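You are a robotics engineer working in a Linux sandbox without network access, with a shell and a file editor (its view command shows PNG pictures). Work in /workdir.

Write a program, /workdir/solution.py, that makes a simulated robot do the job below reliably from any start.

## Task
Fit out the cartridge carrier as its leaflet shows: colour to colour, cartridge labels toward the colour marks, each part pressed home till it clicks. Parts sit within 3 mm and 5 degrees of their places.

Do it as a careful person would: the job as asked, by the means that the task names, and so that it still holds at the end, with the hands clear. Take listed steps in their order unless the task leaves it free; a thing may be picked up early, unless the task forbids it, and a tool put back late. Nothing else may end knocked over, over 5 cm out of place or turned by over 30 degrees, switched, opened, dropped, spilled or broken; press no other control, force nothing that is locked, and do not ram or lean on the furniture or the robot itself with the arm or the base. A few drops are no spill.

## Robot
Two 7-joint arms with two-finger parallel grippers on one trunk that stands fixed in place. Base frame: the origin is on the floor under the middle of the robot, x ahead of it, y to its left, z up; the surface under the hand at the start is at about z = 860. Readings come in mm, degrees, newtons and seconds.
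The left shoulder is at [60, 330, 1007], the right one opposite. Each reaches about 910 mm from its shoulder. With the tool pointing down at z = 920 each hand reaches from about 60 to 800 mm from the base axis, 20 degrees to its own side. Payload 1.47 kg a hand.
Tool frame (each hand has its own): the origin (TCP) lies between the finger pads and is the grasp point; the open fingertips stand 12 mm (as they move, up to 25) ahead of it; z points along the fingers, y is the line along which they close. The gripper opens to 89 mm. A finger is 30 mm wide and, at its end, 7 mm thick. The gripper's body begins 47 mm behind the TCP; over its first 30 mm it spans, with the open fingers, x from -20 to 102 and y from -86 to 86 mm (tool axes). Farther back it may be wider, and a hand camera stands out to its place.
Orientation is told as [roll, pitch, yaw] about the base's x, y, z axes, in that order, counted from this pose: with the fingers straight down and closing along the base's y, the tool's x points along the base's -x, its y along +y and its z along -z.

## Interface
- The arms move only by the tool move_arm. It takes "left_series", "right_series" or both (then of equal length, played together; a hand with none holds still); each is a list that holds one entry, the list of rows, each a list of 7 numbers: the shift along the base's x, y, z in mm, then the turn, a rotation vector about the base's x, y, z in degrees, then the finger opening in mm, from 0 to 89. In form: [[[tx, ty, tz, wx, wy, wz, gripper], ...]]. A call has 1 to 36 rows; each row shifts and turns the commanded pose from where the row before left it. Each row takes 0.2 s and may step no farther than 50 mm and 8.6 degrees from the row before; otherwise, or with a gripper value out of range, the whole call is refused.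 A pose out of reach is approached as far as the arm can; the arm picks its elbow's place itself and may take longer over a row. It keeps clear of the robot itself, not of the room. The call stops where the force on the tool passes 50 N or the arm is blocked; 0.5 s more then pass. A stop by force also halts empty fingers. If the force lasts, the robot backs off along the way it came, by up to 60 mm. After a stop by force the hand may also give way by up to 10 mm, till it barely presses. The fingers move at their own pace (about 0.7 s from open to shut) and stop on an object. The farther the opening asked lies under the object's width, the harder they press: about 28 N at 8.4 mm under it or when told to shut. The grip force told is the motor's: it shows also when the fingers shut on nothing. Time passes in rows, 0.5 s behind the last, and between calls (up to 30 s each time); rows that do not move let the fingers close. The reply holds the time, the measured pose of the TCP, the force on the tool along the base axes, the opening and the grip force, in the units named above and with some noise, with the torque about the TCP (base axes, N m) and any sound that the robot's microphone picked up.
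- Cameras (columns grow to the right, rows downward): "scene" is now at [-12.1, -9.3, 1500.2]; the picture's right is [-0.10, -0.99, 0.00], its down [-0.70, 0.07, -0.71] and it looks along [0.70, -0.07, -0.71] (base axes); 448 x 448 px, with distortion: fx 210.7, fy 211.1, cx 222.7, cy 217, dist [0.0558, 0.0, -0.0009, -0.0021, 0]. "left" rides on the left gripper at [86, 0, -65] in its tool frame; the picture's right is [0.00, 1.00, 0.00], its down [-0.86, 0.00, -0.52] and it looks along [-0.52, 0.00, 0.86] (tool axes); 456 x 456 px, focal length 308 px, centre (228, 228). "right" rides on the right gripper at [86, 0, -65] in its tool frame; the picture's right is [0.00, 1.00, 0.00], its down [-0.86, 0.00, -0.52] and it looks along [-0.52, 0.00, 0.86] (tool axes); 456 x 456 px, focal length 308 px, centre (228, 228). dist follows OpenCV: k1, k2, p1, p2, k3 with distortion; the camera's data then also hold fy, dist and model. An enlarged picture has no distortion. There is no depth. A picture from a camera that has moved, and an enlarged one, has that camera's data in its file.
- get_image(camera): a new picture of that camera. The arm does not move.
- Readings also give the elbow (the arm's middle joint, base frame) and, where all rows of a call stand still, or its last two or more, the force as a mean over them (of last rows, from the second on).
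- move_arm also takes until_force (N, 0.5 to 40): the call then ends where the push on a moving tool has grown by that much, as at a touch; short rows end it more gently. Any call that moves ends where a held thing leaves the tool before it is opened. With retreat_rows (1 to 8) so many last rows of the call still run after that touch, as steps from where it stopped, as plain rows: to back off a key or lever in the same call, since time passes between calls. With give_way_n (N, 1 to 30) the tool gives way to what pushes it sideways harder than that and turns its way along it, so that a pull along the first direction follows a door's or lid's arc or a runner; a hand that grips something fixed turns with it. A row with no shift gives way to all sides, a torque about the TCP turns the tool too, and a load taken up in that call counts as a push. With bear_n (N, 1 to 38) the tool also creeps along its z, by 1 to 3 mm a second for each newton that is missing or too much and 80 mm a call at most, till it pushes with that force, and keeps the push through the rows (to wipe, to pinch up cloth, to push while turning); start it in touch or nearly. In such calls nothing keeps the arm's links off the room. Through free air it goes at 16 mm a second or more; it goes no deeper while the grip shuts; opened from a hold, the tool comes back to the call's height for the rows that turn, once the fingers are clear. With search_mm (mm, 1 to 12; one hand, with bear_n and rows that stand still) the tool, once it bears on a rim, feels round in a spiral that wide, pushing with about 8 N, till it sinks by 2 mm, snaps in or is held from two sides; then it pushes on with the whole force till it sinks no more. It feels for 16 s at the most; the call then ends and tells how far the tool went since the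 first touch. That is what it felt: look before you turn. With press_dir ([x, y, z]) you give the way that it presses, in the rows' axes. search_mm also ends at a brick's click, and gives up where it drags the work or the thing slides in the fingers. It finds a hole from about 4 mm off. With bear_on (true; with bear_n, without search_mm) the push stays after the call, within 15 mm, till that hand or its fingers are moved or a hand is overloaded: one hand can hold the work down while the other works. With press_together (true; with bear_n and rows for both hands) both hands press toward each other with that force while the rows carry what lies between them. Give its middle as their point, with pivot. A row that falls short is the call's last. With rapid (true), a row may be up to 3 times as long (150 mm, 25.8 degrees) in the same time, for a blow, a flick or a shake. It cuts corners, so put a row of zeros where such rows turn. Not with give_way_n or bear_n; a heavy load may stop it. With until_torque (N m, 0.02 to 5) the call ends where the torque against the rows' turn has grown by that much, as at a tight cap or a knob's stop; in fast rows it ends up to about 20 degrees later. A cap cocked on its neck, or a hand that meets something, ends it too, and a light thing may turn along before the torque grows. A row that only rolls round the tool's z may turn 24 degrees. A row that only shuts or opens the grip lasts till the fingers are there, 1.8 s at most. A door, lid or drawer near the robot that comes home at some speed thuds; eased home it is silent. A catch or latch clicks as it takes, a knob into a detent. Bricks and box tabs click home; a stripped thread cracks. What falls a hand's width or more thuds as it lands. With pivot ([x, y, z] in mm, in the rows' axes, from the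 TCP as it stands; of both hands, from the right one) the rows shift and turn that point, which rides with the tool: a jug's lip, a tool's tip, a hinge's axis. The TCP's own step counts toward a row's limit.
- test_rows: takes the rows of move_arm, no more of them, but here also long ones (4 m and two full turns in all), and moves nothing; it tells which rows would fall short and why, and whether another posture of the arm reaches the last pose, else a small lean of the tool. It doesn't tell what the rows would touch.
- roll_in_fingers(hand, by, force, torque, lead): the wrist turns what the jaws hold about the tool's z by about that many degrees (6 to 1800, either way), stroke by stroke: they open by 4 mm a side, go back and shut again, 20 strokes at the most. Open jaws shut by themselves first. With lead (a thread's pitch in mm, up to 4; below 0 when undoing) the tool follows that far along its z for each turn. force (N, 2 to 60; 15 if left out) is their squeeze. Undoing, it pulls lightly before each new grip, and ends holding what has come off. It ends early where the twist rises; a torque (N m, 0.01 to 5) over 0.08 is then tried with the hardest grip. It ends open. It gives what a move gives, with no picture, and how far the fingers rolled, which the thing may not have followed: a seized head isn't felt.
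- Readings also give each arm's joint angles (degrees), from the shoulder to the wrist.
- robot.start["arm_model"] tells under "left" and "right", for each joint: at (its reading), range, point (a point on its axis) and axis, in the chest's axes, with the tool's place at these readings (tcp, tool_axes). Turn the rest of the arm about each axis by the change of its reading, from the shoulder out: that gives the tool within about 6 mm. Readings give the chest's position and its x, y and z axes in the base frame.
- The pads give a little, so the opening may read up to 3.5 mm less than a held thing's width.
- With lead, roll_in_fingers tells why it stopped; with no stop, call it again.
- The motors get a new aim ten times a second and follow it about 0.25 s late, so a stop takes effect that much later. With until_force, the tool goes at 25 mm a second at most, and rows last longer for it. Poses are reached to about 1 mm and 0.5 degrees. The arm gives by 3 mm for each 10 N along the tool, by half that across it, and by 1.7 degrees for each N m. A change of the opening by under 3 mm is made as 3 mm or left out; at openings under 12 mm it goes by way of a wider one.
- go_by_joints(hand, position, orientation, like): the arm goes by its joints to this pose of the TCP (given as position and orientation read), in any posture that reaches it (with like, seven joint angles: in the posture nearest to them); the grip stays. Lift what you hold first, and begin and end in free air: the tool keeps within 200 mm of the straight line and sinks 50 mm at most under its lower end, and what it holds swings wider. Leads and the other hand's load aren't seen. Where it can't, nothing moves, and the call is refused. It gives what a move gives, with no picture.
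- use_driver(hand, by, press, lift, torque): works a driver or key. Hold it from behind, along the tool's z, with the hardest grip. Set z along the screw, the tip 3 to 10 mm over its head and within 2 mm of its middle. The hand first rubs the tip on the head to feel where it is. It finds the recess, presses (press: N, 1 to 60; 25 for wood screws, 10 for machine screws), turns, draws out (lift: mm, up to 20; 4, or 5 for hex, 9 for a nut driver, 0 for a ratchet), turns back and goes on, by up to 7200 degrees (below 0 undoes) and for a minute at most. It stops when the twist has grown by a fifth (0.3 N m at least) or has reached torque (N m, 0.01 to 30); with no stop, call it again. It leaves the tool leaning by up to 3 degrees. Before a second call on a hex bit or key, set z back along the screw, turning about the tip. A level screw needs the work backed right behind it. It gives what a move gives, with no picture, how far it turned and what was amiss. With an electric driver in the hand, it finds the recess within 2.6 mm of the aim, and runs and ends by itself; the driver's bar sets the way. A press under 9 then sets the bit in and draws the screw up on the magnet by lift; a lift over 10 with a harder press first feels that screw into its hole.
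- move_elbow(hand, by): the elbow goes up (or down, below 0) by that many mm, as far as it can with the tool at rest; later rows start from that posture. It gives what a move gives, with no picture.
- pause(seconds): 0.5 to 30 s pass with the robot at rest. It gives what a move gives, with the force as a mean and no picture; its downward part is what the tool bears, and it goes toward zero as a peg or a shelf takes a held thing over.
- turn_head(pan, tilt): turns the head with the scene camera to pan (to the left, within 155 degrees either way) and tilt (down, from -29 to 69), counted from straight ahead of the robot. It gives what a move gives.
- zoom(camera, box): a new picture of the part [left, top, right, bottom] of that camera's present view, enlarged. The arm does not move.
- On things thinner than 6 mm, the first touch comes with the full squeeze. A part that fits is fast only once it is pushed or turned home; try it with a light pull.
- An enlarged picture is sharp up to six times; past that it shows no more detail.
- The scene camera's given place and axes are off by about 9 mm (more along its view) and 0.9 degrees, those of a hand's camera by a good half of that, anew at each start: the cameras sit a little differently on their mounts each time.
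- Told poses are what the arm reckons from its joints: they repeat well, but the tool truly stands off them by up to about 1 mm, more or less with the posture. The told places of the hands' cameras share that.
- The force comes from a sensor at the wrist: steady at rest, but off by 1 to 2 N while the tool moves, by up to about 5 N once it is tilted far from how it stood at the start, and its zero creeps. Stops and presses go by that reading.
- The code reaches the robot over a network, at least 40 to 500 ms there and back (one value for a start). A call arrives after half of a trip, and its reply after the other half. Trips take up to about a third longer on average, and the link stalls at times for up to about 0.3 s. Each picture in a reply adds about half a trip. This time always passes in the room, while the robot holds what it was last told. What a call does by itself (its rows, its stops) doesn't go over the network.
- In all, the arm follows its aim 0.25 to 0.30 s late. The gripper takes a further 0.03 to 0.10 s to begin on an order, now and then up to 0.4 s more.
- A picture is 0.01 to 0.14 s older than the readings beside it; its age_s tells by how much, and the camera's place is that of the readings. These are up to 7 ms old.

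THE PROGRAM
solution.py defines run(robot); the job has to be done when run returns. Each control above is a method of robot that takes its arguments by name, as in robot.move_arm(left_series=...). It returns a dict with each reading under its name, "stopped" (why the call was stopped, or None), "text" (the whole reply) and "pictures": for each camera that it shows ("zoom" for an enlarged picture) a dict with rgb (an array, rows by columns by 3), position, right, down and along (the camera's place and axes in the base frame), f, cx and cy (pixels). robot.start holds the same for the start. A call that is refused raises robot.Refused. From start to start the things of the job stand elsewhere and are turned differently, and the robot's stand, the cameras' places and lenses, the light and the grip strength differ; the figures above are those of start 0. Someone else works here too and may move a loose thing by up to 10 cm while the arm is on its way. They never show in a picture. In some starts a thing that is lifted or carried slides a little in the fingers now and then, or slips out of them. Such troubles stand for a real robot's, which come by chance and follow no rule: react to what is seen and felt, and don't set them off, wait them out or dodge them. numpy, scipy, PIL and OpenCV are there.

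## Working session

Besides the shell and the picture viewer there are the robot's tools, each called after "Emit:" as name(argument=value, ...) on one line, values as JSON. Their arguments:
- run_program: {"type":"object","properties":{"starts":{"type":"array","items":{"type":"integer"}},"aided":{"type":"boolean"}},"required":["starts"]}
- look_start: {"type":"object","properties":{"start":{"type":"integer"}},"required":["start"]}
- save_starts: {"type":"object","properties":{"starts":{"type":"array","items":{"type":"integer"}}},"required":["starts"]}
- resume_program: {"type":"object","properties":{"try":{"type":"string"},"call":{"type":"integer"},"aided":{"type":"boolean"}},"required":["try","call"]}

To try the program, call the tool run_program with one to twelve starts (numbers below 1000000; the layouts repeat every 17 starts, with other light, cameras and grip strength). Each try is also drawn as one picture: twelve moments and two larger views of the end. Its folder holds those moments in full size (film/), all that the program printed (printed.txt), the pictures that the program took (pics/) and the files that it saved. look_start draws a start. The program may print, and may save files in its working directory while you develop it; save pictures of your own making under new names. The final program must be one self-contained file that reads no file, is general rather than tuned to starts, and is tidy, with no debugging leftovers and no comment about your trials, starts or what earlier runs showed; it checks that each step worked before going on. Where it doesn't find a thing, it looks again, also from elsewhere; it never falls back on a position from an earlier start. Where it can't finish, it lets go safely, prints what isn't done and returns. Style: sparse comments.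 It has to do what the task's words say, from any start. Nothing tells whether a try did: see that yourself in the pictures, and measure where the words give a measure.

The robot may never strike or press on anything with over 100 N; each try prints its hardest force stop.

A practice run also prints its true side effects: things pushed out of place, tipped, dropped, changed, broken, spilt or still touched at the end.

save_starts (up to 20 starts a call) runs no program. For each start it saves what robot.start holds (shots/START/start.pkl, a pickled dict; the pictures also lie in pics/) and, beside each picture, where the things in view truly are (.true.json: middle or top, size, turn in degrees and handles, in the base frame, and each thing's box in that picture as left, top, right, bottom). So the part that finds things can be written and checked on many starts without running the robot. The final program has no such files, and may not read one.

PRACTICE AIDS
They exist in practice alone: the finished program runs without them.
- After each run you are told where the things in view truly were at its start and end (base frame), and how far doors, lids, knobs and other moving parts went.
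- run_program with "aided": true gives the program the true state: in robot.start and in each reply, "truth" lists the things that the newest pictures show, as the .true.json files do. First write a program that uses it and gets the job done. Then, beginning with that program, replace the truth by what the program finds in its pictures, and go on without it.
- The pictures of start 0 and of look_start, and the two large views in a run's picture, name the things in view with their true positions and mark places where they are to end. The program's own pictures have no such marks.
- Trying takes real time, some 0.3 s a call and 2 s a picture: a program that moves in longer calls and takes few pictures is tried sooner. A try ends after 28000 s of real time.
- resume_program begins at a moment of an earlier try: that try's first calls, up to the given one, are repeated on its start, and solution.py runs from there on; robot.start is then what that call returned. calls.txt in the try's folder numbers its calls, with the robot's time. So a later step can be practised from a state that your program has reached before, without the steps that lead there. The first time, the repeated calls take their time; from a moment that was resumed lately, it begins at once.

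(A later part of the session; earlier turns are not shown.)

```bash
cd /workdir; ls; ls dev runs | head -150; wc -l src/*.py
```

```text
dev
log.txt
m.png
m0.png
m1.png
m5.png
pics
runs
shots
solution.py
src
start0
truths.py
dev:
aim_test.py
barflip.py
base.py
build.sh
cal.py
cal007.pkl
cal008.pkl
cal28.py
cal29.py
cal30.py
cal31.py
cal32.py
cal33.py
cal34.py
cal35.py
cal36.py
cases.pkl
cases.py
collect.py
collect2.py
debug.py
flip.py
held_test.py
hover_test.py
inject.py
inspect_test.py
k1.py
kin.py
layout_test.py
lg.sh
measure.py
mine.py
mont.py
new_tumbled.py
nook.py
pics.py
pl2.py
pl3.py
pl4.py
plan_test.py
poses.pkl
resume.sh
shove_test.py
show.py
show2.py
sum.sh
survey_test.py
t.sh
tools.py
trap.py
tt2.py
tum2.py
tum3.py
tum4.py
tumall.sh
tumble_test.py

runs:
002_start1
003_start0
004_start0
005_start0
006_start0
006_start1
006_start2
007_start0
007_start13
007_start2
007_start4
007_start5
007_start8
008_start13
008_start4
009_start4
010_start4
011_start4
012_start10
012_start4
012_start6
013_start6
014_start0
014_start1
014_start10
014_start13
014_start14
014_start2
014_start4
014_start5
014_start6
014_start8
015_start1
015_start11
015_start12
015_start13
015_start14
015_start15
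015_start2
015_start3
015_start5
015_start7
015_start8
015_start9
016_start11
016_start4
016_start6
017_start1
017_start2
017_start3
017_start5
017_start7
017_start8
017_start9
018_start0
019_start0
020_start27
020_start28
020_start29
020_start30
020_start31
020_start32
020_start33
021_start0
021_start28
022_start34
022_start38
022_start40
022_start44
022_start45
022_start46
022_start47
022_start50
023_start52
023_start53
023_start54
023_start56
023_start58
023_start59
023_start60
023_start65
024_start66
024_start69
024_start70
024_start71
024_start73
024_start75
024_start76
024_start77
025_start66
025_start77
   194 src/10_geom.py
   120 src/20_models.py
   200 src/30_fit.py
   404 src/40_find.py
   102 src/45_bench.py
   177 src/50_arm.py
   365 src/60_plan.py
   405 src/70_job.py
  1967 total
```

```bash
cd /workdir; cat src/70_job.py
```

```text
# ---------------------------------------------------------------- the job

SURFACE = 860
# Heights over the seat at which each kind of part is aimed, is lowered by feel, and has entered.
HEIGHTS = {'head': (45, 12, 4.5), 'sensor': (30, 14, 6), 'cartridge': (58, 24, 14), 'connector': (30, 13, 5.5),
           'bar': (30, 14, 6.5)}


class Job:
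    def __init__(self, robot):
        self.robot = robot
        self.left, self.right = self.arms = Arm(robot, 'left'), Arm(robot, 'right')
        self.bench = Bench(frame(None, [600, 0, SURFACE - TABLE_TOP]))
        self.working = self.trouble = self.seen = None

    # ---- moving

    def travel(self, arm, T, q=None):
        """Up, across and down to T, in a posture like q."""
        if self.working not in (None, arm):
            self.park(self.working)
        self.working = arm
        q = arm.kin.solve(T[None], self.bench)[0][0] if q is None else q
        room = Room(self.bench, arm.load and arm.load.part)
        via = detour(self.bench.carrier, arm.T[:3, 3], T[:3, 3]) if arm.load else ()
        arm.go(room.route(arm, straight(arm.T, T, arm.spin_to(q), via), 30 if arm.load else 60) + [T])
        if not arm.at(T) or (not arm.load and np.abs(arm.q - q).max() > 0.9):
            arm.go(room.route(arm, [arm.T], 135))
            arm.by_joints(room.route(arm, [T], 135)[0], q)
            arm.go(room.route(arm, [T], 60) + [T])
        if not arm.at(T):
            raise Trouble('the arm falls short')

    def park(self, arm):
        self.working = arm
        self.travel(arm, frame(tool_axes(180), [330, 420 * arm.side, self.bench.table + 260]))
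        self.working = None

    def look(self, arm, p, far, zoom, yaw=None, unlike=(), part=None):
        """A picture of the place p, best from the side that yaw names and from another than the views unlike."""
        out = unit((p - arm.kin.shoulder) * [1, 1, 0])
        options = [(turn(np.cross(out, Z), lean) @ tool_axes(a), a, lean)
                   for lean in (0, 12, 25, 40) for a in range(0, 360, 30)]
        poses = np.array([frame(R, p - R @ apply(CAMERA, far * Z)) for R, _, _ in options])
        q, cost = arm.kin.solve(poses, self.bench)
        room, others = Room(self.bench), self.bench.around(p, part)
        ring = p + 8 * np.array([X, -X, Y, -Y])
        for i in np.flatnonzero(np.isfinite(cost)):
            eye = apply(poses[i], CAMERA[:3, 3])
            ray = unit(eye - p)
            steep = np.degrees(np.arccos(ray[2]))
            _, side, lean = options[i]
            cost[i] += max(20 - steep, steep - 40, 0) / 3 + lean / 25
            cost[i] += np.abs(q[i] - arm.q).sum() / 4 if yaw is None else abs((side - yaw + 180) % 360 - 180) / 10
            cost[i] += sum(max(0.6 - norm(ray - unit(v.T[:3, 3] - p)), 0) * 20 for v in unlike)
            if part:
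                cost[i] += 8 * sum(s.hides(apply(inverse(T), eye), apply(inverse(T), ring)).mean() for s, T in others)
        for i in np.argsort(cost):
            if np.isfinite(cost[i]) and room.clearance(hand(89), poses[i], 30) > 20:
                if arm.asked < 89:
                    arm.grip(89)
                self.travel(arm, poses[i], q[i])
                return arm.picture(zoom, p if zoom > 1.2 else None)
        if far < 320:
            return self.look(arm, p, 320, zoom * 320 / far, yaw, unlike, part)
        raise Trouble('there is no view of the place')

    def nearer(self, p):
        return self.left if p[1] > 20 else self.right

    # ---- finding things

    def find_board(self):
        for pan, tilt in ((0, 45), (-25, 45), (25, 45), (0, 55)):
            self.robot.turn_head(pan=pan, tilt=tilt)
            picture = self.robot.zoom(camera='scene', box=[64, 44, 384, 364])['pictures']['zoom']
            score, T = sight_board(View(picture, None, np.eye(4), 0), SURFACE - TABLE_TOP)
            if score > 0.3:
                return T
        raise Trouble('the board is not in sight')

    def set_up(self):
        """Finds the carrier, and with it and the fingers how the hand cameras really sit."""
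        bench, sightings, tips = self.bench, [], {}
        for arm in self.arms:
            self.park(arm)
        board = self.find_board()
        guesses = [board @ frame(turn(Z, a)) @ frame(None, [*-BOARD, 0]) for a in (0, 180)]
        bench.carrier = guesses[0]
        for arm in self.arms:
            arm.mount, enough = np.eye(4), len(sightings) + 3
            for side, far in ((180, 280), (-90, 270), (0, 290), (90, 300), (150, 330), (-30, 250)):
                if len(sightings) == enough:
                    break
                view = self.look(arm, apply(bench.carrier, 25 * Z), far, 1.21 if guesses else 1.6, side * arm.side)
                if arm.hand not in tips:
                    arm.grip(36)
                    share, p = sight_fingers(arm.picture(1.7, apply(arm.T, 12 * Z)))
                    if share > 0.38:
                        tips[arm.hand], arm.mount = p, frame(None, apply(inverse(CAMERA), 12 * Z) - p)
                        view.T = view.told @ arm.mount
                rough = [register(CARRIER, T, view, 75)[0] for T in guesses] or [bench.carrier]
                T, share = max((register(CARRIER, T, view, 14) for T in rough), key=lambda t: t[1])
                if share > 0.33:
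                    sightings.append((view, T))
                    if guesses:
                        bench.carrier, guesses = frame(turn(Z, lean_and_yaw(T @ frame(DOWN))[1]), T[:3, 3]), []
        if guesses:
            raise Trouble('the carrier is not in sight')
        mounts, carrier, agreeing = calibrate(sightings, bench.carrier, tips)
        if any(agreeing.count(arm.hand) < 2 for arm in self.arms):
            raise Trouble('the views of the carrier disagree')
        self.seen, bench.carrier, bench.table = carrier, carrier, carrier[2, 3] + TABLE_TOP
        for arm in self.arms:
            arm.mount = mounts[arm.hand]
        return True

    def survey(self):
        views = []
        for arm in sorted(self.arms, key=lambda a: a is not self.working):
            for x, y, yaw in ((-10, 20, 180), (-10, 250, 180), (-50, 250, 0), (-50, 20, 0), (-230, 130, 0)):
                p = apply(self.bench.carrier, [x, 15 + y * arm.side, 0])
                views.append(self.bench.study(self.look(arm, p, 330, 1.1, yaw)))
        self.bench.find_cloths(views)
        self.bench.take_stock(views)
        return views

    def inspect(self, part, radius=20):
        """A close look from several sides at where the part should be; tells whether it is there."""
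        bench, p, views = self.bench, part.centre(), []
        arm = self.working if self.working and abs(p[1]) < 90 and p[0] < 550 else self.nearer(p)
        others, levels = bench.around(p, part), bench.levels(p, 12)
        while len(views) < 3:
            views.append(bench.study(self.look(arm, p, 205, 1.2 if part.kind == 'bar' else 2, None, views, part)))
            score, T = Finder(part, views, others).recognise(p, radius, levels)
            if len(views) > 1 and score > 0.65:
                break
            if score < 0.2 and bench.off_carrier(p) > 25 \
                    and all(norm(q - p) > 30 + r for q, r in Tumbled(part, views, others).glimpses(p[2] - 6)):
                return False
        else:
            odd, U = Tumbled(part, views, others).recognise(p, radius + 5, levels)
            if odd > 0.58:
                p = part.centre(U)
                score, T = Finder(part, views, others).recognise(p, 20, bench.levels(p, 12))
                T = T if score > 0.65 else U
            elif score < 0.5:
                return False
        part.T = bench.lay_flat(part, T)
        for other in bench.neighbours(part, 65):
            score, T = Finder(other, views, bench.around(p, other)).settle(other.T)
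            if score > 0.6:
                other.T = T
        return True

    def seek(self, part, views, likely):
        """Inspects whatever may be the part in these pictures, then the likely places; tells whether it is found."""
        found = self.bench.search(part, views)
        if all(score < 0.55 for score, _ in found):
            found += self.bench.search(part, views, Tumbled, likely)
        guesses = [(T, 20) for _, T in sorted(found, key=first, reverse=True)[:4]]
        for part.T, radius in guesses + [(frame(None, p), 40) for p in likely]:
            with suppress(Trouble):
                if self.inspect(part, radius):
                    return True
        part.T = None

    def locate(self, part):
        bench = self.bench
        if part.T is not None:
            p, views = part.centre(), []
            if apply(part.T, part.shape.corners)[:, 2].min() < bench.level(p) + 12 and self.inspect(part):
                return
            p[2] = bench.level(p)
            for _ in range(3 if bench.off_carrier(p) < 80 else 2):
                views.append(bench.study(self.look(self.nearer(p), p, 320, 1, None, views)))
            if self.seek(part, views, [p] * (len(views) > 2)):
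                return
        if not self.seek(part, self.survey(), apply(bench.carrier, [(-5, y, 10) for y in (0, -65, 65)])):
            raise Trouble('it is not to be found')

    # ---- handling

    def plan(self, part, ignoring=(), **options):
        return choose_grasp(part, Room(self.bench, part, *ignoring), self.arms, **options)

    def blocker(self, part):
        """A neighbour that is in the way of every grasp and can be taken itself."""
        near = self.bench.neighbours(part, 130)
        for n in range(1, len(near) + 1):
            if self.plan(part, near[:n]):
                return next((other for other in near[:n][::-1] + near[n:] if self.plan(other, aims=['shift'])), None)

    def pick(self, grasp):
        arm, part, bench = grasp.arm, grasp.part, self.bench
        self.travel(arm, way_in(grasp.T)[0], grasp.q)
        p = part.centre()
        view = bench.study(arm.picture(1 if part.kind == 'bar' else 1.6, p))
        finder = Finder(part, [view], bench.around(p, part))
        T = fit(part.shape, part.T, [view], [2, 2, 0.3, 0.3, 0.3, 1], finder.others)[0]
        there = max(finder.cover(T), 0) / 2 + finder.detail(T) > 0.2 and norm(part.centre(T) - p) < 3
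        if not there and (part.doubted is None or norm(part.doubted - p) > 3):
            part.doubted = p
            raise Trouble('it is not where it was')
        goal = shifted(grasp.T, (part.centre(T) - p) * [there, there, 0])
        arm.grip(grasp.opening)
        if not arm.follow(way_in(goal)[1:2], until_force=8)['stopped']:
            arm.follow([raised(goal, 4)], until_force=6)
        part.missed.append(goal)
        if norm(arm.T[:3, 3] - goal[:3, 3]) > 6:
            raise Trouble('something is in the way of the fingers')
        feel = part.kind == 'connector' and grasp.aim != 'fit' and part.T[2, 2] < 0.9
        if arm.follow([shifted(goal, -1.5 * feel * Z)], step=0.8, until_force=4)['stopped']:
            arm.follow([shifted(arm.T, 0.6 * Z)])
        held = inverse(arm.T) @ goal @ grasp.held
        arm.grip(0)
        if not grasp.width - 5 < arm.width < grasp.width + 2:
            raise Trouble('the grip missed')
        part.missed.pop()
        grasp.held, arm.load = shifted(held, [0, grasp.held[1, 3] - held[1, 3], 0]), grasp
        by_shelf = apply(inverse(bench.carrier), p)[0] > 130
        arm.go(way_in(arm.T)[1::-1] if by_shelf else [shifted(arm.T, 30 * Z)])

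    def check_hold(self, grasp):
        arm, part = grasp.arm, grasp.part
        view = arm.picture(np.clip(90 / part.size.max(), 1, 2.6), apply(arm.T, part.centre(grasp.held)))
        share, held = sight_held(part.shape, grasp.held, view)
        if share > 0.3:
            grasp.held = held
        return share > 0.3

    def put_down(self, grasp, T, q, spot):
        arm = grasp.arm
        self.travel(arm, shifted(T, 25 * Z), q)
        before = grasp.held
        self.check_hold(grasp)
        slid = np.clip(gap(before, grasp.held)[4], -5, 20) if grasp.aim == 'stand' else 0
        T = set_on(grasp, T[:3, :3] @ turn(Y, -slid * (abs(slid) > 3)), spot)
        if not arm.follow([shifted(T, 4 * Z)], step=4, until_force=4)['stopped']:
            arm.follow([shifted(T, -5 * Z)], step=0.8, until_force=3)
        if grasp.rolls:
            arm.follow([shifted(arm.T, 0.8 * Z)])
        arm.grip(grasp.release)
        if grasp.rolls:
            arm.follow([shifted(arm.T, -12 * arm.T[:3, 2])], step=3)
        arm.follow(way_in(arm.T)[1::-1], step=15)

    def shove(self, part, arm, q, T, stroke, opening, means, way):
        part.was.append(part.centre())
        part.sent.append(part.centre() + way)
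        self.travel(arm, shifted(T, 50 * Z), q)
        arm.grip(opening)
        on_top = means in (rolling, dragging)
        touched = arm.follow([shifted(T, 6 * Z)], step=5, until_force=4)['stopped']
        touched = touched or arm.follow([shifted(T, -2 * on_top * Z)], step=1, until_force=3)['stopped']
        if arm.T[2, 3] < T[2, 3] + 2:
            if means is rolling:
                arm.follow([shifted(arm.T, stroke)], step=1.5, bear_n=3)
            else:
                ease = (-Z if on_top else Z) * bool(touched)
                arm.follow([shifted(arm.T, ease)])
                arm.grip(0)
                arm.follow([shifted(arm.T, stroke)], step=2.5, until_force=8)
                arm.grip(opening)
            part.T = shifted(part.T, 0.9 * way * norm(gap(T, arm.T)[:2]) / norm(stroke))
        arm.follow([shifted(arm.T, 3 * Z - way / 10 * (means is pushing)), shifted(arm.T, 50 * Z)], step=10)

    def dislodge(self, part):
        """For a part that no grasp has room for: shoves it, or else gives a grasp that may brush other things."""
        for room in (Room(self.bench, part), Room(self.bench, part, slack=1.2)):
            grasp = choose_grasp(part, room, self.arms, ['shift']) if room.slack else None
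            if grasp:
                return grasp
            shove = choose_shove(part, room, self.arms)
            if shove:
                return self.shove(part, *shove)
        part.missed.clear()
        raise Trouble('there is no way to take it')

    def aim(self, grasp, height):
        """Brings the held part to this height over its seat, by pictures of both."""
        arm, part, bench = grasp.arm, grasp.part, self.bench
        self.check_hold(grasp)
        hiding = [(p.shape, bench.pose(p)) for p in bench.parts if p.seated] + [(part.shape, arm.T @ grasp.held)]
        T, share = fit(CARRIER, self.seen, [arm.picture()], [1, 1, 0.04, 0.01, 0.01, 0.1], hiding,
                       (1.5, 1.5, 1, 0.8, 0.5, 0.5), prior=bench.carrier)
        if share > 0.25 and norm(gap(bench.carrier, T)[:3]) < 4:
            self.seen = T
        goal = self.seen @ part.seat @ inverse(grasp.held)
        arm.follow([shifted(goal, (arm.T - goal)[2, 3] * Z)])
        arm.follow([shifted(goal, height * Z)], until_force=6)
        return goal

    def press(self, grasp, goal):
        """Lowers the part by feel and presses it till it clicks."""
        arm, entered = grasp.arm, goal[2, 3] + HEIGHTS[grasp.part.kind][2]
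        arm.follow([shifted(goal, -2 * Z)], step=2.5, until_force=3)
        if arm.T[2, 3] > entered:
            arm.bear(8, 6, give_way_n=2)
        if arm.T[2, 3] > entered:
            arm.bear(11, 3, search_mm=4)
        if arm.T[2, 3] < entered:
            arm.bear(23, 14, give_way_n=2)
        if arm.T[2, 3] < entered and not arm.clicked:
            arm.bear(28, 14, give_way_n=2)

    def holds(self, arm, free):
        """A light pull: the carrier's weight comes along with a part that is fast."""
        arm.follow([shifted(arm.T, 5 * Z)], step=1.5)
        return arm.weigh() < free - 0.9 or arm.clicked

    def insert(self, grasp):
        arm, part, bench = grasp.arm, grasp.part, self.bench
        high, low, _ = HEIGHTS[part.kind]
        for _ in range(3):
            self.travel(arm, shifted(bench.carrier @ part.seat @ inverse(grasp.held), high * Z))
            goal = self.aim(grasp, low)
            arm.clicked, free = False, arm.weigh()
            self.press(grasp, goal)
            fast = arm.clicked or self.holds(arm, free)
            if fast and not arm.clicked:
                self.press(grasp, goal)
            if fast:
                part.seated = arm.clicked or arm.T[2, 3] < goal[2, 3] + 2
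                arm.grip(grasp.width + 4)
            arm.follow([shifted(arm.T, (goal[2, 3] + high - arm.T[2, 3]) * Z)], step=15)
            if part.seated:
                return
            if fast:
                raise Jammed('it is stuck short of its seat')
        if part.kind == 'bar':
            # The bar looks the same upside down, but clicks only the right way up.
            grasp.held = part.flipped(grasp.held, turn(Y, 180))
        raise Trouble('it does not go home')

    def advance(self, part):
        """One step toward the part's seat: it is fitted or stood up, or it or a neighbour is moved."""
        self.locate(part)
        grasp = self.plan(part)
        other = None if grasp else self.blocker(part)
        if other:
            self.locate(other)
            grasp = self.plan(other, aims=['stand', 'shift'])
        grasp = grasp or self.dislodge(part)
        if grasp and grasp.aim == 'fit':
            self.pick(grasp)
            self.insert(grasp)
        elif grasp:
            grasp.part.was.append(grasp.part.centre())
            place = choose_place(grasp, Room(self.bench, grasp.part), self.arms)
            self.pick(grasp)
            self.put_down(grasp, *place)
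        return part.seated

    def recover(self):
        """Empties the working hand and lifts it clear."""
        arm = self.working
        grasp = arm and arm.load
        if grasp and not grasp.given_up:
            grasp.aim, grasp.q, grasp.given_up = 'shift', arm.q, True
            self.put_down(grasp, *choose_place(grasp, Room(self.bench, grasp.part), self.arms))
        elif arm:
            if grasp:
                arm.follow([shifted(arm.T, (self.bench.table - arm.T[2, 3]) * Z)], step=4, until_force=4)
            if arm.asked < arm.width - 1:
                arm.grip(arm.width + 6)
            arm.follow([arm.kin.within_reach(shifted(arm.T, 40 * Z))], step=15)

    def withdraw(self):
        for arm in sorted(self.arms, key=lambda a: a is not self.working):
            self.park(arm)
        return True

    def persist(self, step, tries):
        """Repeats a step, clearing up after each trouble, until it tells that it is done."""
        for _ in range(tries):
            try:
                if self.trouble:
                    self.recover()
                self.trouble = None
                if step():
                    return True
            except (Trouble, self.robot.Refused) as error:
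                self.trouble = error
            except Jammed as error:
                self.trouble = error
                break
        return False

    def run(self):
        parts = self.bench.parts
        if self.persist(self.set_up, 3):
            for part in parts:
                if not self.persist(lambda: self.advance(part), 20):
                    break
        missing, reason = [p.name for p in parts if not p.seated], self.trouble
        if not self.persist(self.withdraw, 3):
            print('The hands could not be withdrawn:', self.trouble)
        print(f'Not fitted: {", ".join(missing)} ({reason}).' if missing else 'Every part clicked home.')


def run(robot):
    Job(robot).run()
```

```bash
cd /workdir; cat src/60_plan.py
```

```text
# ---------------------------------------------------------------- planning

# How each kind of part is held to be fitted: the camera's side, the width, and where the fingertips' middle lies.
FITTING = {'head': (X, 44, (0, 0, 9)), 'sensor': (-Y, 16, (0, 0, 11.5)), 'cartridge': (-Y, 50, (0, -7, 26)),
           'connector': (-Y, 13, (0, -3, 3)), 'bar': (-Y, 14, (0, 6.5, 7))}
LOWEST_TOOL = 24


def lean_and_yaw(T):
    lean = unit(np.cross(-Z, T[:3, 2])) * np.degrees(np.arccos(np.clip(-T[2, 2], -1, 1)))
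    R = turn(-lean) @ T[:3, :3] @ DOWN
    return lean, np.degrees(np.arctan2(R[1, 0], R[0, 0]))


def raised(T, by):
    """The pose lifted along the pads."""
    return shifted(T, by * unit(Z - T[2, 1] * T[:3, 1]))


def way_in(T):
    """Poses that lead to T: along the fingers, then down."""
    return [shifted(raised(T, 25), -50 * T[:3, 2]), raised(T, 25), T]


def detour(carrier, start, end):
    """Corners that take a load round the carrier rather than across it."""
    a, b = apply(inverse(carrier), [start, end])
    corners = [(x, y, a[2]) for x in (-85, 85) for y in (-140, 140, a[1], b[1])]

    def cost(via):
        P = np.array([a, *via, b])[:, :2]
        out = (np.abs(np.linspace(P[:-1], P[1:], 60)) - CARRIER.hi[0, :2]).max(2)
        return (norm(P[1:] - P[:-1]) * (1 + 5 * (out < 40) + 40 * (out < 10)).mean(0) + 25).sum()

    return [apply(carrier, p) for p in min((via for n in range(4) for via in permutations(corners, n)), key=cost)]


def straight(start, end, spin, via=()):
    """Poses on straight lines by way of these points, whose turn about the vertical comes nearest to spin degrees."""
    (lean0, yaw0), (lean1, yaw1) = lean_and_yaw(start), lean_and_yaw(end)
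    yaw1 += 360 * np.round((spin - yaw1 + yaw0) / 360)
    P = np.array([start[:3, 3], *via, end[:3, 3]])
    along = np.r_[0, np.cumsum(norm(P[1:] - P[:-1]) + 0.001)]
    n = int(max(along[-1] / 28, (abs(yaw1 - yaw0) + norm(lean1 - lean0)) / 7.5)) + 2
    points = np.column_stack([np.interp(np.linspace(0, along[-1], n), along, c) for c in P.T])
    turns = np.linspace([*lean0, yaw0], [*lean1, yaw1], n)
    return [frame(turn(x[:3]) @ tool_axes(x[3]), p) for x, p in zip(turns, points)]


class Room:
    """Points on everything that a hand has to keep off. With slack, it may brush them on a way that it feels."""

    def __init__(self, bench, *but, slack=0):
        self.bench, self.back, self.slack = bench, inverse(bench.carrier), slack
        self.shapes = bench.others(*but) + [(s, bench.carrier) for s in (CARRIER, NEST)]
        self.things = np.vstack([apply(T, s.skin) for s, T in self.shapes])
        self.points = np.vstack([apply(bench.carrier, np.r_[RIM.skin, SHELF_EDGE]), self.things])

    def distance(self, P):
        """How near these points come to anything, below zero if they are inside it or under the board's top."""
        under = (P[:, 2] - self.bench.level(P)).min()
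        return min([s.depth(apply(inverse(T), P)).min() for s, T in self.shapes + [(RIM, self.bench.carrier)]]
                   + [under] * int(under < -3))

    def clearance(self, shape, T, most=12.0):
        corners = apply(T, shape.corners)
        near = ((self.points > corners.min(0) - most) & (self.points < corners.max(0) + most)).all(1)
        P = apply(inverse(T), self.points[near])
        for lo, hi in zip(shape.lo, shape.hi):
            most = min(most, np.maximum(lo - P, P - hi).max(1).min(initial=most) + self.slack)
        return min(most, SHELF.depth(apply(self.back, corners)).min())

    def height(self, shape, T):
        corners = apply(T, shape.corners)
        return (corners[:, 2] - self.bench.level(corners)).min()

    def admits(self, T, stroke, opening):
        """Whether the hand can come down to T with this opening, close, and make this stroke."""
        path = [(opening, 0), (opening, 12 * Z), (opening, 30 * Z), (opening, stroke / 2), (opening, stroke)]
        path += [(width, 0) for width in range(13, opening, 8)]
        return all(self.height(hand(w), shifted(T, d)) > 1.5 and self.clearance(hand(w), shifted(T, d), 2) > 1
                   for w, d in path)

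    def route(self, arm, path, least):
        """The path kept in reach, off the shelf and over everything else, and so high over the ground at least."""
        poses, shapes = [], arm.shapes()
        for T in path:
            far = max(apply(self.back @ T @ H, s.corners)[:, 0].max() for s, H in shapes) - SHELF.lo[0, 0] + 12
            T = shifted(T, -max(far, 0) * self.bench.carrier[:3, 0])
            T = shifted(T, max(least - min(self.height(s, T @ H) for s, H in shapes), 0) * Z)
            for _ in range(15):
                T = arm.kin.within_reach(T)
                if min(self.clearance(s, T @ H) for s, H in shapes) >= 10:
                    break
                T = shifted(T, 8 * Z)
            poses.append(T)
        z = np.pad([T[2, 3] for T in poses], 1, 'edge')
        poses = [arm.kin.within_reach(shifted(T, (max(z[i:i + 3]) - T[2, 3]) * Z)) for i, T in enumerate(poses)]
        return poses[:1] + poses + poses[-1:]


class Grasp:
    """A tool pose on a part: to 'fit' it, to 'stand' it up or to 'shift' it elsewhere."""

    def __init__(self, aim, part, pose, T, width, cost=0.0):
        self.aim, self.part, self.T, self.width, self.cost = aim, part, T, width, cost
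        self.held = inverse(T) @ pose
        self.opening = self.arm = self.q = None
        self.given_up = False

    @property
    def rolls(self):
        return self.aim == 'stand' and self.part.kind == 'bar' and self.width < 13

    @property
    def release(self):
        return self.width + (4 if self.rolls else 20)

    def resembles(self, T):
        return norm(gap(T, self.T)[:3]) < 15 and np.abs(np.diag(T[:3, :3].T @ self.T[:3, :3])).min() > 0.94


def jaw_lines(part):
    """The level lines along which the jaws can close, each with the width there and the points to be covered."""
    R = part.T[:3, :3]
    if part.kind != 'connector':
        skin = (part.shape if part.kind == 'head' else part.face).skin
        sides = [(R[:, i], np.ptp(skin[:, i]), np.abs(skin - part.middle)[:, i]) for i in range(3)]
        return [(s * y, width, apply(part.T, skin[out > width / 2 - 0.1]))
                for y, width, out in sides for s in (1, -1) if width < 60 and abs(y[2]) < 0.55]
    body, ends = apply(part.T, np.linspace(Z, 13 * Z, 13)), apply(part.T, [0 * Z, 25 * Z])
    if R[2, 2] > 0.9:
        return [(turn(Z, a) @ X, 13, body) for a in range(0, 360, 30)]
    lines = [(turn(R[:, 2], roll) @ unit(np.cross(Z, R[:, 2])), 13, body) for roll in (0, 10, -10)]
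    lines += [(unit(R[:, 2] * [1, 1, 0]), 25, ends)] * int(abs(R[2, 2]) < 0.2)
    return [(s * y, width, core) for y, width, core in lines for s in (1, -1)]


def side_grasps(aim, part, bench, line, lean, offsets, cost):
    """Grasps along a jaw line, from as deep as the ground allows upward, whose pads hold enough of the part."""
    y, width, core = line
    over, depth, enough = (0.6, 1.8, 0.6) if part.kind == 'connector' else (1.5, 4.5, 0.03)
    side = unit(np.cross(Z, y))
    R = turn(y, -lean) @ np.column_stack([side, y, np.cross(side, y)])
    corners = np.array([(a, b * (width / 2 + 12), 0) for a in (-15, 15) for b in (-1, 1)]) @ R.T
    grasps, underside = [], apply(part.T, part.shape.corners)[:, 2].min()
    for offset in offsets:
        tips = core.mean(0) + offset * side
        ground = bench.level(tips + corners).min()
        ground = underside if underside > ground + 3 else ground
        drop = min(tips[2] + corners[:, 2].min() - ground - over, tips[2] - core[:, 2].max() + 20)
        for rise in (0, 3, 6, 9, 12):
            T = frame(R, tips - (drop - rise) * Z - tip(width) * R[:, 2])
            P = apply(inverse(T), core)
            share = ((np.abs(P[:, 0]) < (10 if len(core) == 2 else 13.5)) & (P[:, 2] < tip(width) - depth)).mean()
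            if share > enough:
                price = cost + abs(offset) / 10 + rise / 7 + 12 * abs(y[2]) - 2 * share
                grasps.append(Grasp(aim, part, part.T, T, width, price))
    return grasps


def fitting_grasps(part, _):
    camera, width, tips = FITTING[part.kind]
    hold = frame(np.column_stack([camera, np.cross(-Z, camera), -Z]), tips + tip(width) * Z)
    if part.T[2, 2] > 0.97:
        for yaw in range(0, 360, {'cartridge': 360, 'connector': 30}.get(part.kind, 180)):
            pose = part.T @ frame(turn(Z, yaw))
            yield [Grasp('fit', part, pose, pose @ hold, width)]


def standing_grasps(part, bench):
    """Grasps of a lying part with the camera toward its top, so that it stands once the tool lies low."""
    up = part.T[:3, 2]
    lean = LOWEST_TOOL - np.degrees(np.arcsin(np.clip(up[2], -1, 1))) * (up[2] > -0.9)
    for line in jaw_lines(part) if up[2] < 0.9 else ():
        if part.kind == 'bar' and up[2] < -0.99:
            # Upside down, the bar is taken by one end and turned end over end.
            yield from (side_grasps('stand', part, bench, line, angle, (-50,), 0) for angle in (-63, -56))
        elif part.kind == 'bar':
            # On its side, it is taken by its upper edges and tipped over onto its underside.
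            y, width, side = line
            x = unit(np.cross(Z, y))
            T = frame(np.column_stack([x, y, np.cross(x, y)]), [*part.centre()[:2], side[:, 2].max() + tip(width) - 4])
            if abs(part.T[2, 0]) > 0.995 and y @ up > 0.9:
                yield [Grasp('stand', part, part.T, T, width)]
        elif up[2] < -0.9 or unit(np.cross(Z, line[0])) @ up > 0.7:
            if part.kind == 'connector':
                options = [(np.clip(lean, -10, most), (8.5, 11), (10 - most) / 8) for most in (10, 6)]
            else:
                offsets = {'cartridge': (4, 10, 16), 'sensor': (3.5,), 'head': (8.5, 11)}[part.kind]
                options = [(lean + more, offsets, abs(more) / 10) for more in (1, -5, 10)]
            yield from (side_grasps('stand', part, bench, line, *option) for option in options)


def shifting_grasps(part, bench):
    offsets = (0, 5, -5, 9, -9, 14, -14, 20, -20) + (40, -40, 60, -60) * (part.kind == 'bar')
    for line in jaw_lines(part):
        for lean in (0, 12, -12, 25, -25, 45, -45):
            yield side_grasps('shift', part, bench, line, lean, offsets, abs(lean) / 30 + 2 * (len(line[2]) == 2))


def freest(grasps, room):
    """The best of these grasps that the open hand gets to, and can close on, without touching anything else."""
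    best = None
    for g in sorted(grasps, key=lambda g: g.cost):
        if best and g.cost >= best.cost:
            break
        shut, skin = hand(round(g.width)), g.part.shape.skin
        if sum(g.resembles(T) for T in g.part.missed) > 1 or room.clearance(shut, g.T, 1) < 0.5 \
                or shut.depth(apply(g.held, skin[skin[:, 2] > 45])).min(initial=9) < 1:
            continue
        for spare in (14, 9, 6, 4):
            g.opening = round(g.width) + spare
            shape = hand(g.opening)
            margin = room.clearance(shape, g.T, 6)
            if margin > 1.2 and room.height(shape, g.T) > 0.2 \
                    and all(room.clearance(shape, T, 6) > 1.2 for T in [raised(g.T, 10)] + way_in(g.T)[:2]):
                g.cost += (6 - margin) / 3 + 20 / spare
                best = g if best is None or g.cost < best.cost else best
                break
    return best


def choose_grasp(part, room, arms, aims=('fit', 'stand', 'shift')):
    """The grasp that brings the part furthest on. The last of the arms does the fitting."""
    for aim in aims:
        groups = {'fit': fitting_grasps, 'stand': standing_grasps, 'shift': shifting_grasps}[aim](part, room.bench)
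        free, options = [g for group in groups for g in [freest(group, room)] if g], []
        for arm in (arms[-1:] if aim == 'fit' else arms) if free else ():
            q, cost = arm.reach([g.T for g in free], room.bench)
            options += [(c + g.cost, g, arm, q) for c, g, q in zip(cost, free, q) if np.isfinite(c)]
        if options:
            _, grasp, arm, q = min(options, key=first)
            grasp.arm, grasp.q = arm, q
            return grasp


def setting_axes(grasp):
    """The tool's axes, but for a turn about the vertical, in which the held part is to be let go."""
    R = grasp.T[:3, :3]
    rest = R @ grasp.held[:3, :3]
    if grasp.aim == 'stand' and grasp.part.kind == 'bar':
        return (turn(X, 51.5) if grasp.rolls else turn(Y, -72)) @ DOWN
    if grasp.aim == 'stand':
        up = rest[:, 2] if rest[2, 2] > -0.9 else unit(R[:, 0] * [1, 1, 0])
        return turn(Y, 90 - max(np.degrees(np.arcsin(-R[:, 2] @ up)), LOWEST_TOOL)) @ DOWN
    i = np.abs(rest[2]).argmax()
    if grasp.part.kind == 'connector' and i != 2:
        return R
    return turn(np.degrees(np.cross(rest[:, i] * np.sign(rest[2, i]), Z))) @ R


def set_on(grasp, R, p):
    """The tool's pose with these axes that sets the held part on the point p."""
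    pose = frame(R) @ grasp.held
    return frame(R, p - np.r_[grasp.part.centre(pose)[:2], apply(pose, grasp.part.shape.corners)[:, 2].min()])


def choose_place(grasp, room, arms):
    """A free spot, well in from the table's edge, from which the next grasp goes on: tool pose, posture and spot."""
    bench, part, R = room.bench, grasp.part, setting_axes(grasp)
    grid = np.array([(x, y, 0) for x in (-260, -225, -195, -105, -70, -35, 0, 35) for y in range(-285, 320, 30)])
    spots, radius = apply(bench.carrier, grid), part.size.max() / 2
    spots[:, 2] = bench.level(spots)
    free = np.array([norm((room.things - p)[:, :2]).min() for p in spots]) - radius
    worth = np.maximum(65 - free, 0) / 12 + norm(spots - grasp.T[:3, 3]) / 150 + np.maximum(-grid[:, 0] - 100, 0) / 50
    worth += np.maximum(np.abs(grid[:, 1]) - 190, 0) / 50
    worth += sum(6 * (norm((spots - p)[:, :2]) < 40) for p in part.was)
    usable = np.flatnonzero((free > 20) & (np.abs(off_board(grid)) > radius + 12))
    best = usable[np.argsort(worth[usable])]
    best = np.r_[best[:8], best[8::3][:16]]
    options = [(set_on(grasp, turn(Z, yaw) @ R, spots[i]), i) for i in best for yaw in range(0, 360, 30)]
    q, cost = grasp.arm.reach([T for T, _ in options], bench)
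    cost += worth[[i for _, i in options]] + np.abs(q - grasp.q).sum(1) / 5
    shape, places = hand(grasp.release), []
    for k in np.argsort(cost)[:np.isfinite(cost).sum()]:
        T, i = options[k]
        if len(places) < 25 and min(room.clearance(shape, U) for U in way_in(T)) > 8 \
                and room.height(shape, T) > -1 - 4 * grasp.rolls:
            places.append((T, q[k], spots[i]))
            then = copy.copy(part)
            then.T = T @ grasp.held
            if grasp.aim == 'stand' and part.kind in ('connector', 'bar'):
                along = unit(then.T[:3, 1] * [1, 1, 0])
                then.T = frame(np.column_stack([np.cross(along, Z), along, Z]), spots[i])
            then.T = shifted(then.T, 10 * unit((spots[i] - arms[-1].kin.shoulder) * [1, 1, 0]))
            if choose_grasp(then, room, arms, ('fit', 'stand')):
                return places[-1]
    if not places and grasp.aim == 'stand':
        grasp.aim = 'shift'
        return choose_place(grasp, room, arms)
    if not places:
        raise Trouble('there is no room to put it')
    return places[0]


# Means of shoving a part a certain way with the tool in the axes R. Each gives poses, with stroke and opening.

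def pushing(part, R, way):
    """The shut fingers come from behind, as low as they can."""
    skin, middle = apply(part.T, part.shape.skin), part.centre()
    highest = middle[2] + 1.5 if part.kind == 'connector' else skin[:, 2].max() - 1.5
    for z in np.arange(skin[:, 2].min() + 2.5, highest, 1.5 if part.small else 4):
        for aside in (0, 9, -9):
            T = frame(R, np.r_[middle[:2], z] - tip(0) * R[:, 2] + aside * unit(np.cross(Z, way)))
            while hand(0).depth(apply(inverse(T), skin)).min() < 2.5:
                T = shifted(T, -1.5 * unit(way))
            yield T, way, 0


def pinching(part, R, way):
    """The jaws close on the part however it lies, and draw it along the ground."""
    skin, middle = apply(part.T, part.shape.skin), part.centre()
    opening = round(2 * np.abs((skin - middle) @ R[:, 1]).max()) + 6
    for ahead in (0, 4, 7, 10, 13) if abs(unit(way) @ R[:, 0]) > 0.85 and opening < 89 else ():
        z = max(skin[:, 2].min() + 2.2, skin[:, 2].max() - 18) + 15 * abs(R[2, 0]) + (opening / 2 + 9) * abs(R[2, 1])
        yield frame(R, np.r_[middle[:2], z] + ahead * unit(way) - tip(13) * R[:, 2]), way, opening


def rolling(part, R, way):
    """The shut fingertips rest on a lying connector, and go twice as far as it rolls."""
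    along = way - (way @ R[:, 2]) * R[:, 2]
    for ahead in (-norm(along) / 2, 13 - norm(along)) if abs(unit(way) @ R[:, 0]) > 0.85 else ():
        yield frame(R, apply(part.T, 6.5 * Z) + ahead * unit(along) - (6.5 + tip(0)) * R[:, 2]), way + along, 0


def dragging(part, R, way):
    """The shut fingertips rest on the part's top and take it along."""
    skin = apply(part.T, part.shape.skin)
    top = skin[skin[:, 2] > skin[:, 2].max() - 1].mean(0)
    for offset in sorted(square([0, 11, -11], [0, 5, -5]).reshape(-1, 3), key=norm):
        yield frame(R, top + R @ (offset - tip(0) * Z)), way, 0


def choose_shove(part, room, arms):
    """A way to move the part toward free room: arm, posture, pose, stroke, opening, means, and the part's move."""
    skin, options = apply(part.T, part.shape.skin), []
    ways = turn(Z, np.arange(0, 360, 30)[:, None]) @ room.bench.carrier[:3, 0]
    reaches = [(pushing, 20 if part.small else 28), (pinching, 32)] + [(dragging, 13)] * bool(room.slack)
    moves = [(means, far * way) for means, far in reaches for way in ways]
    if part.kind == 'connector' and abs(part.T[2, 2]) < 0.3:
        moves += [(rolling, far * unit(np.cross(Z, part.T[:3, 2]))) for far in (14, -14, 8, -8, 5, -5)]
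    # A part that cannot slide anywhere may still tip.
    share = (skin[:, 2:] - skin[:, 2].min()) / np.ptp(skin[:, 2]) if room.slack else 1
    leans = [0 * Z, -14 * Y] + [14 * Y, 14 * X, -14 * X] * bool(room.slack)
    for means, way in moves:
        gaps = [room.distance(skin + s * way * share) for s in (0, 0.15, 0.3, 0.6, 0.9)]
        if min(gaps) <= min(gaps[0], 3) - 0.5 - room.slack:
            continue
        angle = np.degrees(np.arctan2(way[1], way[0]))
        axes = [turn(lean) @ tool_axes(angle + yaw) for lean in leans for yaw in range(0, 360, 90)]
        plans = [next((plan for plan in means(part, R, way) if room.admits(*plan)), None) for R in axes]
        plans, goal = [plan for plan in plans if plan], part.centre() + way
        price = 8 * (means is not rolling) + 8 * (means is dragging)
        price -= (min(gaps[-1], 20) + min(room.distance(goal[None] + 20 * Z), 20)) / 2
        price += sum(15 * (norm(goal - p) < 3) for p in part.sent)
        price += sum(15 * (norm(goal - p) < 0.9 * norm(way)) for p in part.was)
        for arm in arms if plans else ():
            q, cost = arm.reach([T for T, _, _ in plans], room.bench)
            cost += [price + T[2, 3] / 2 + 10 * norm(T[:2, 2]) for T, _, _ in plans]
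            options += [(c, arm, posture, *plan, means, way) for c, posture, plan in zip(cost, q, plans)]
    best = min(options, key=first, default=[np.inf])
    return best[1:] if np.isfinite(best[0]) else None
```

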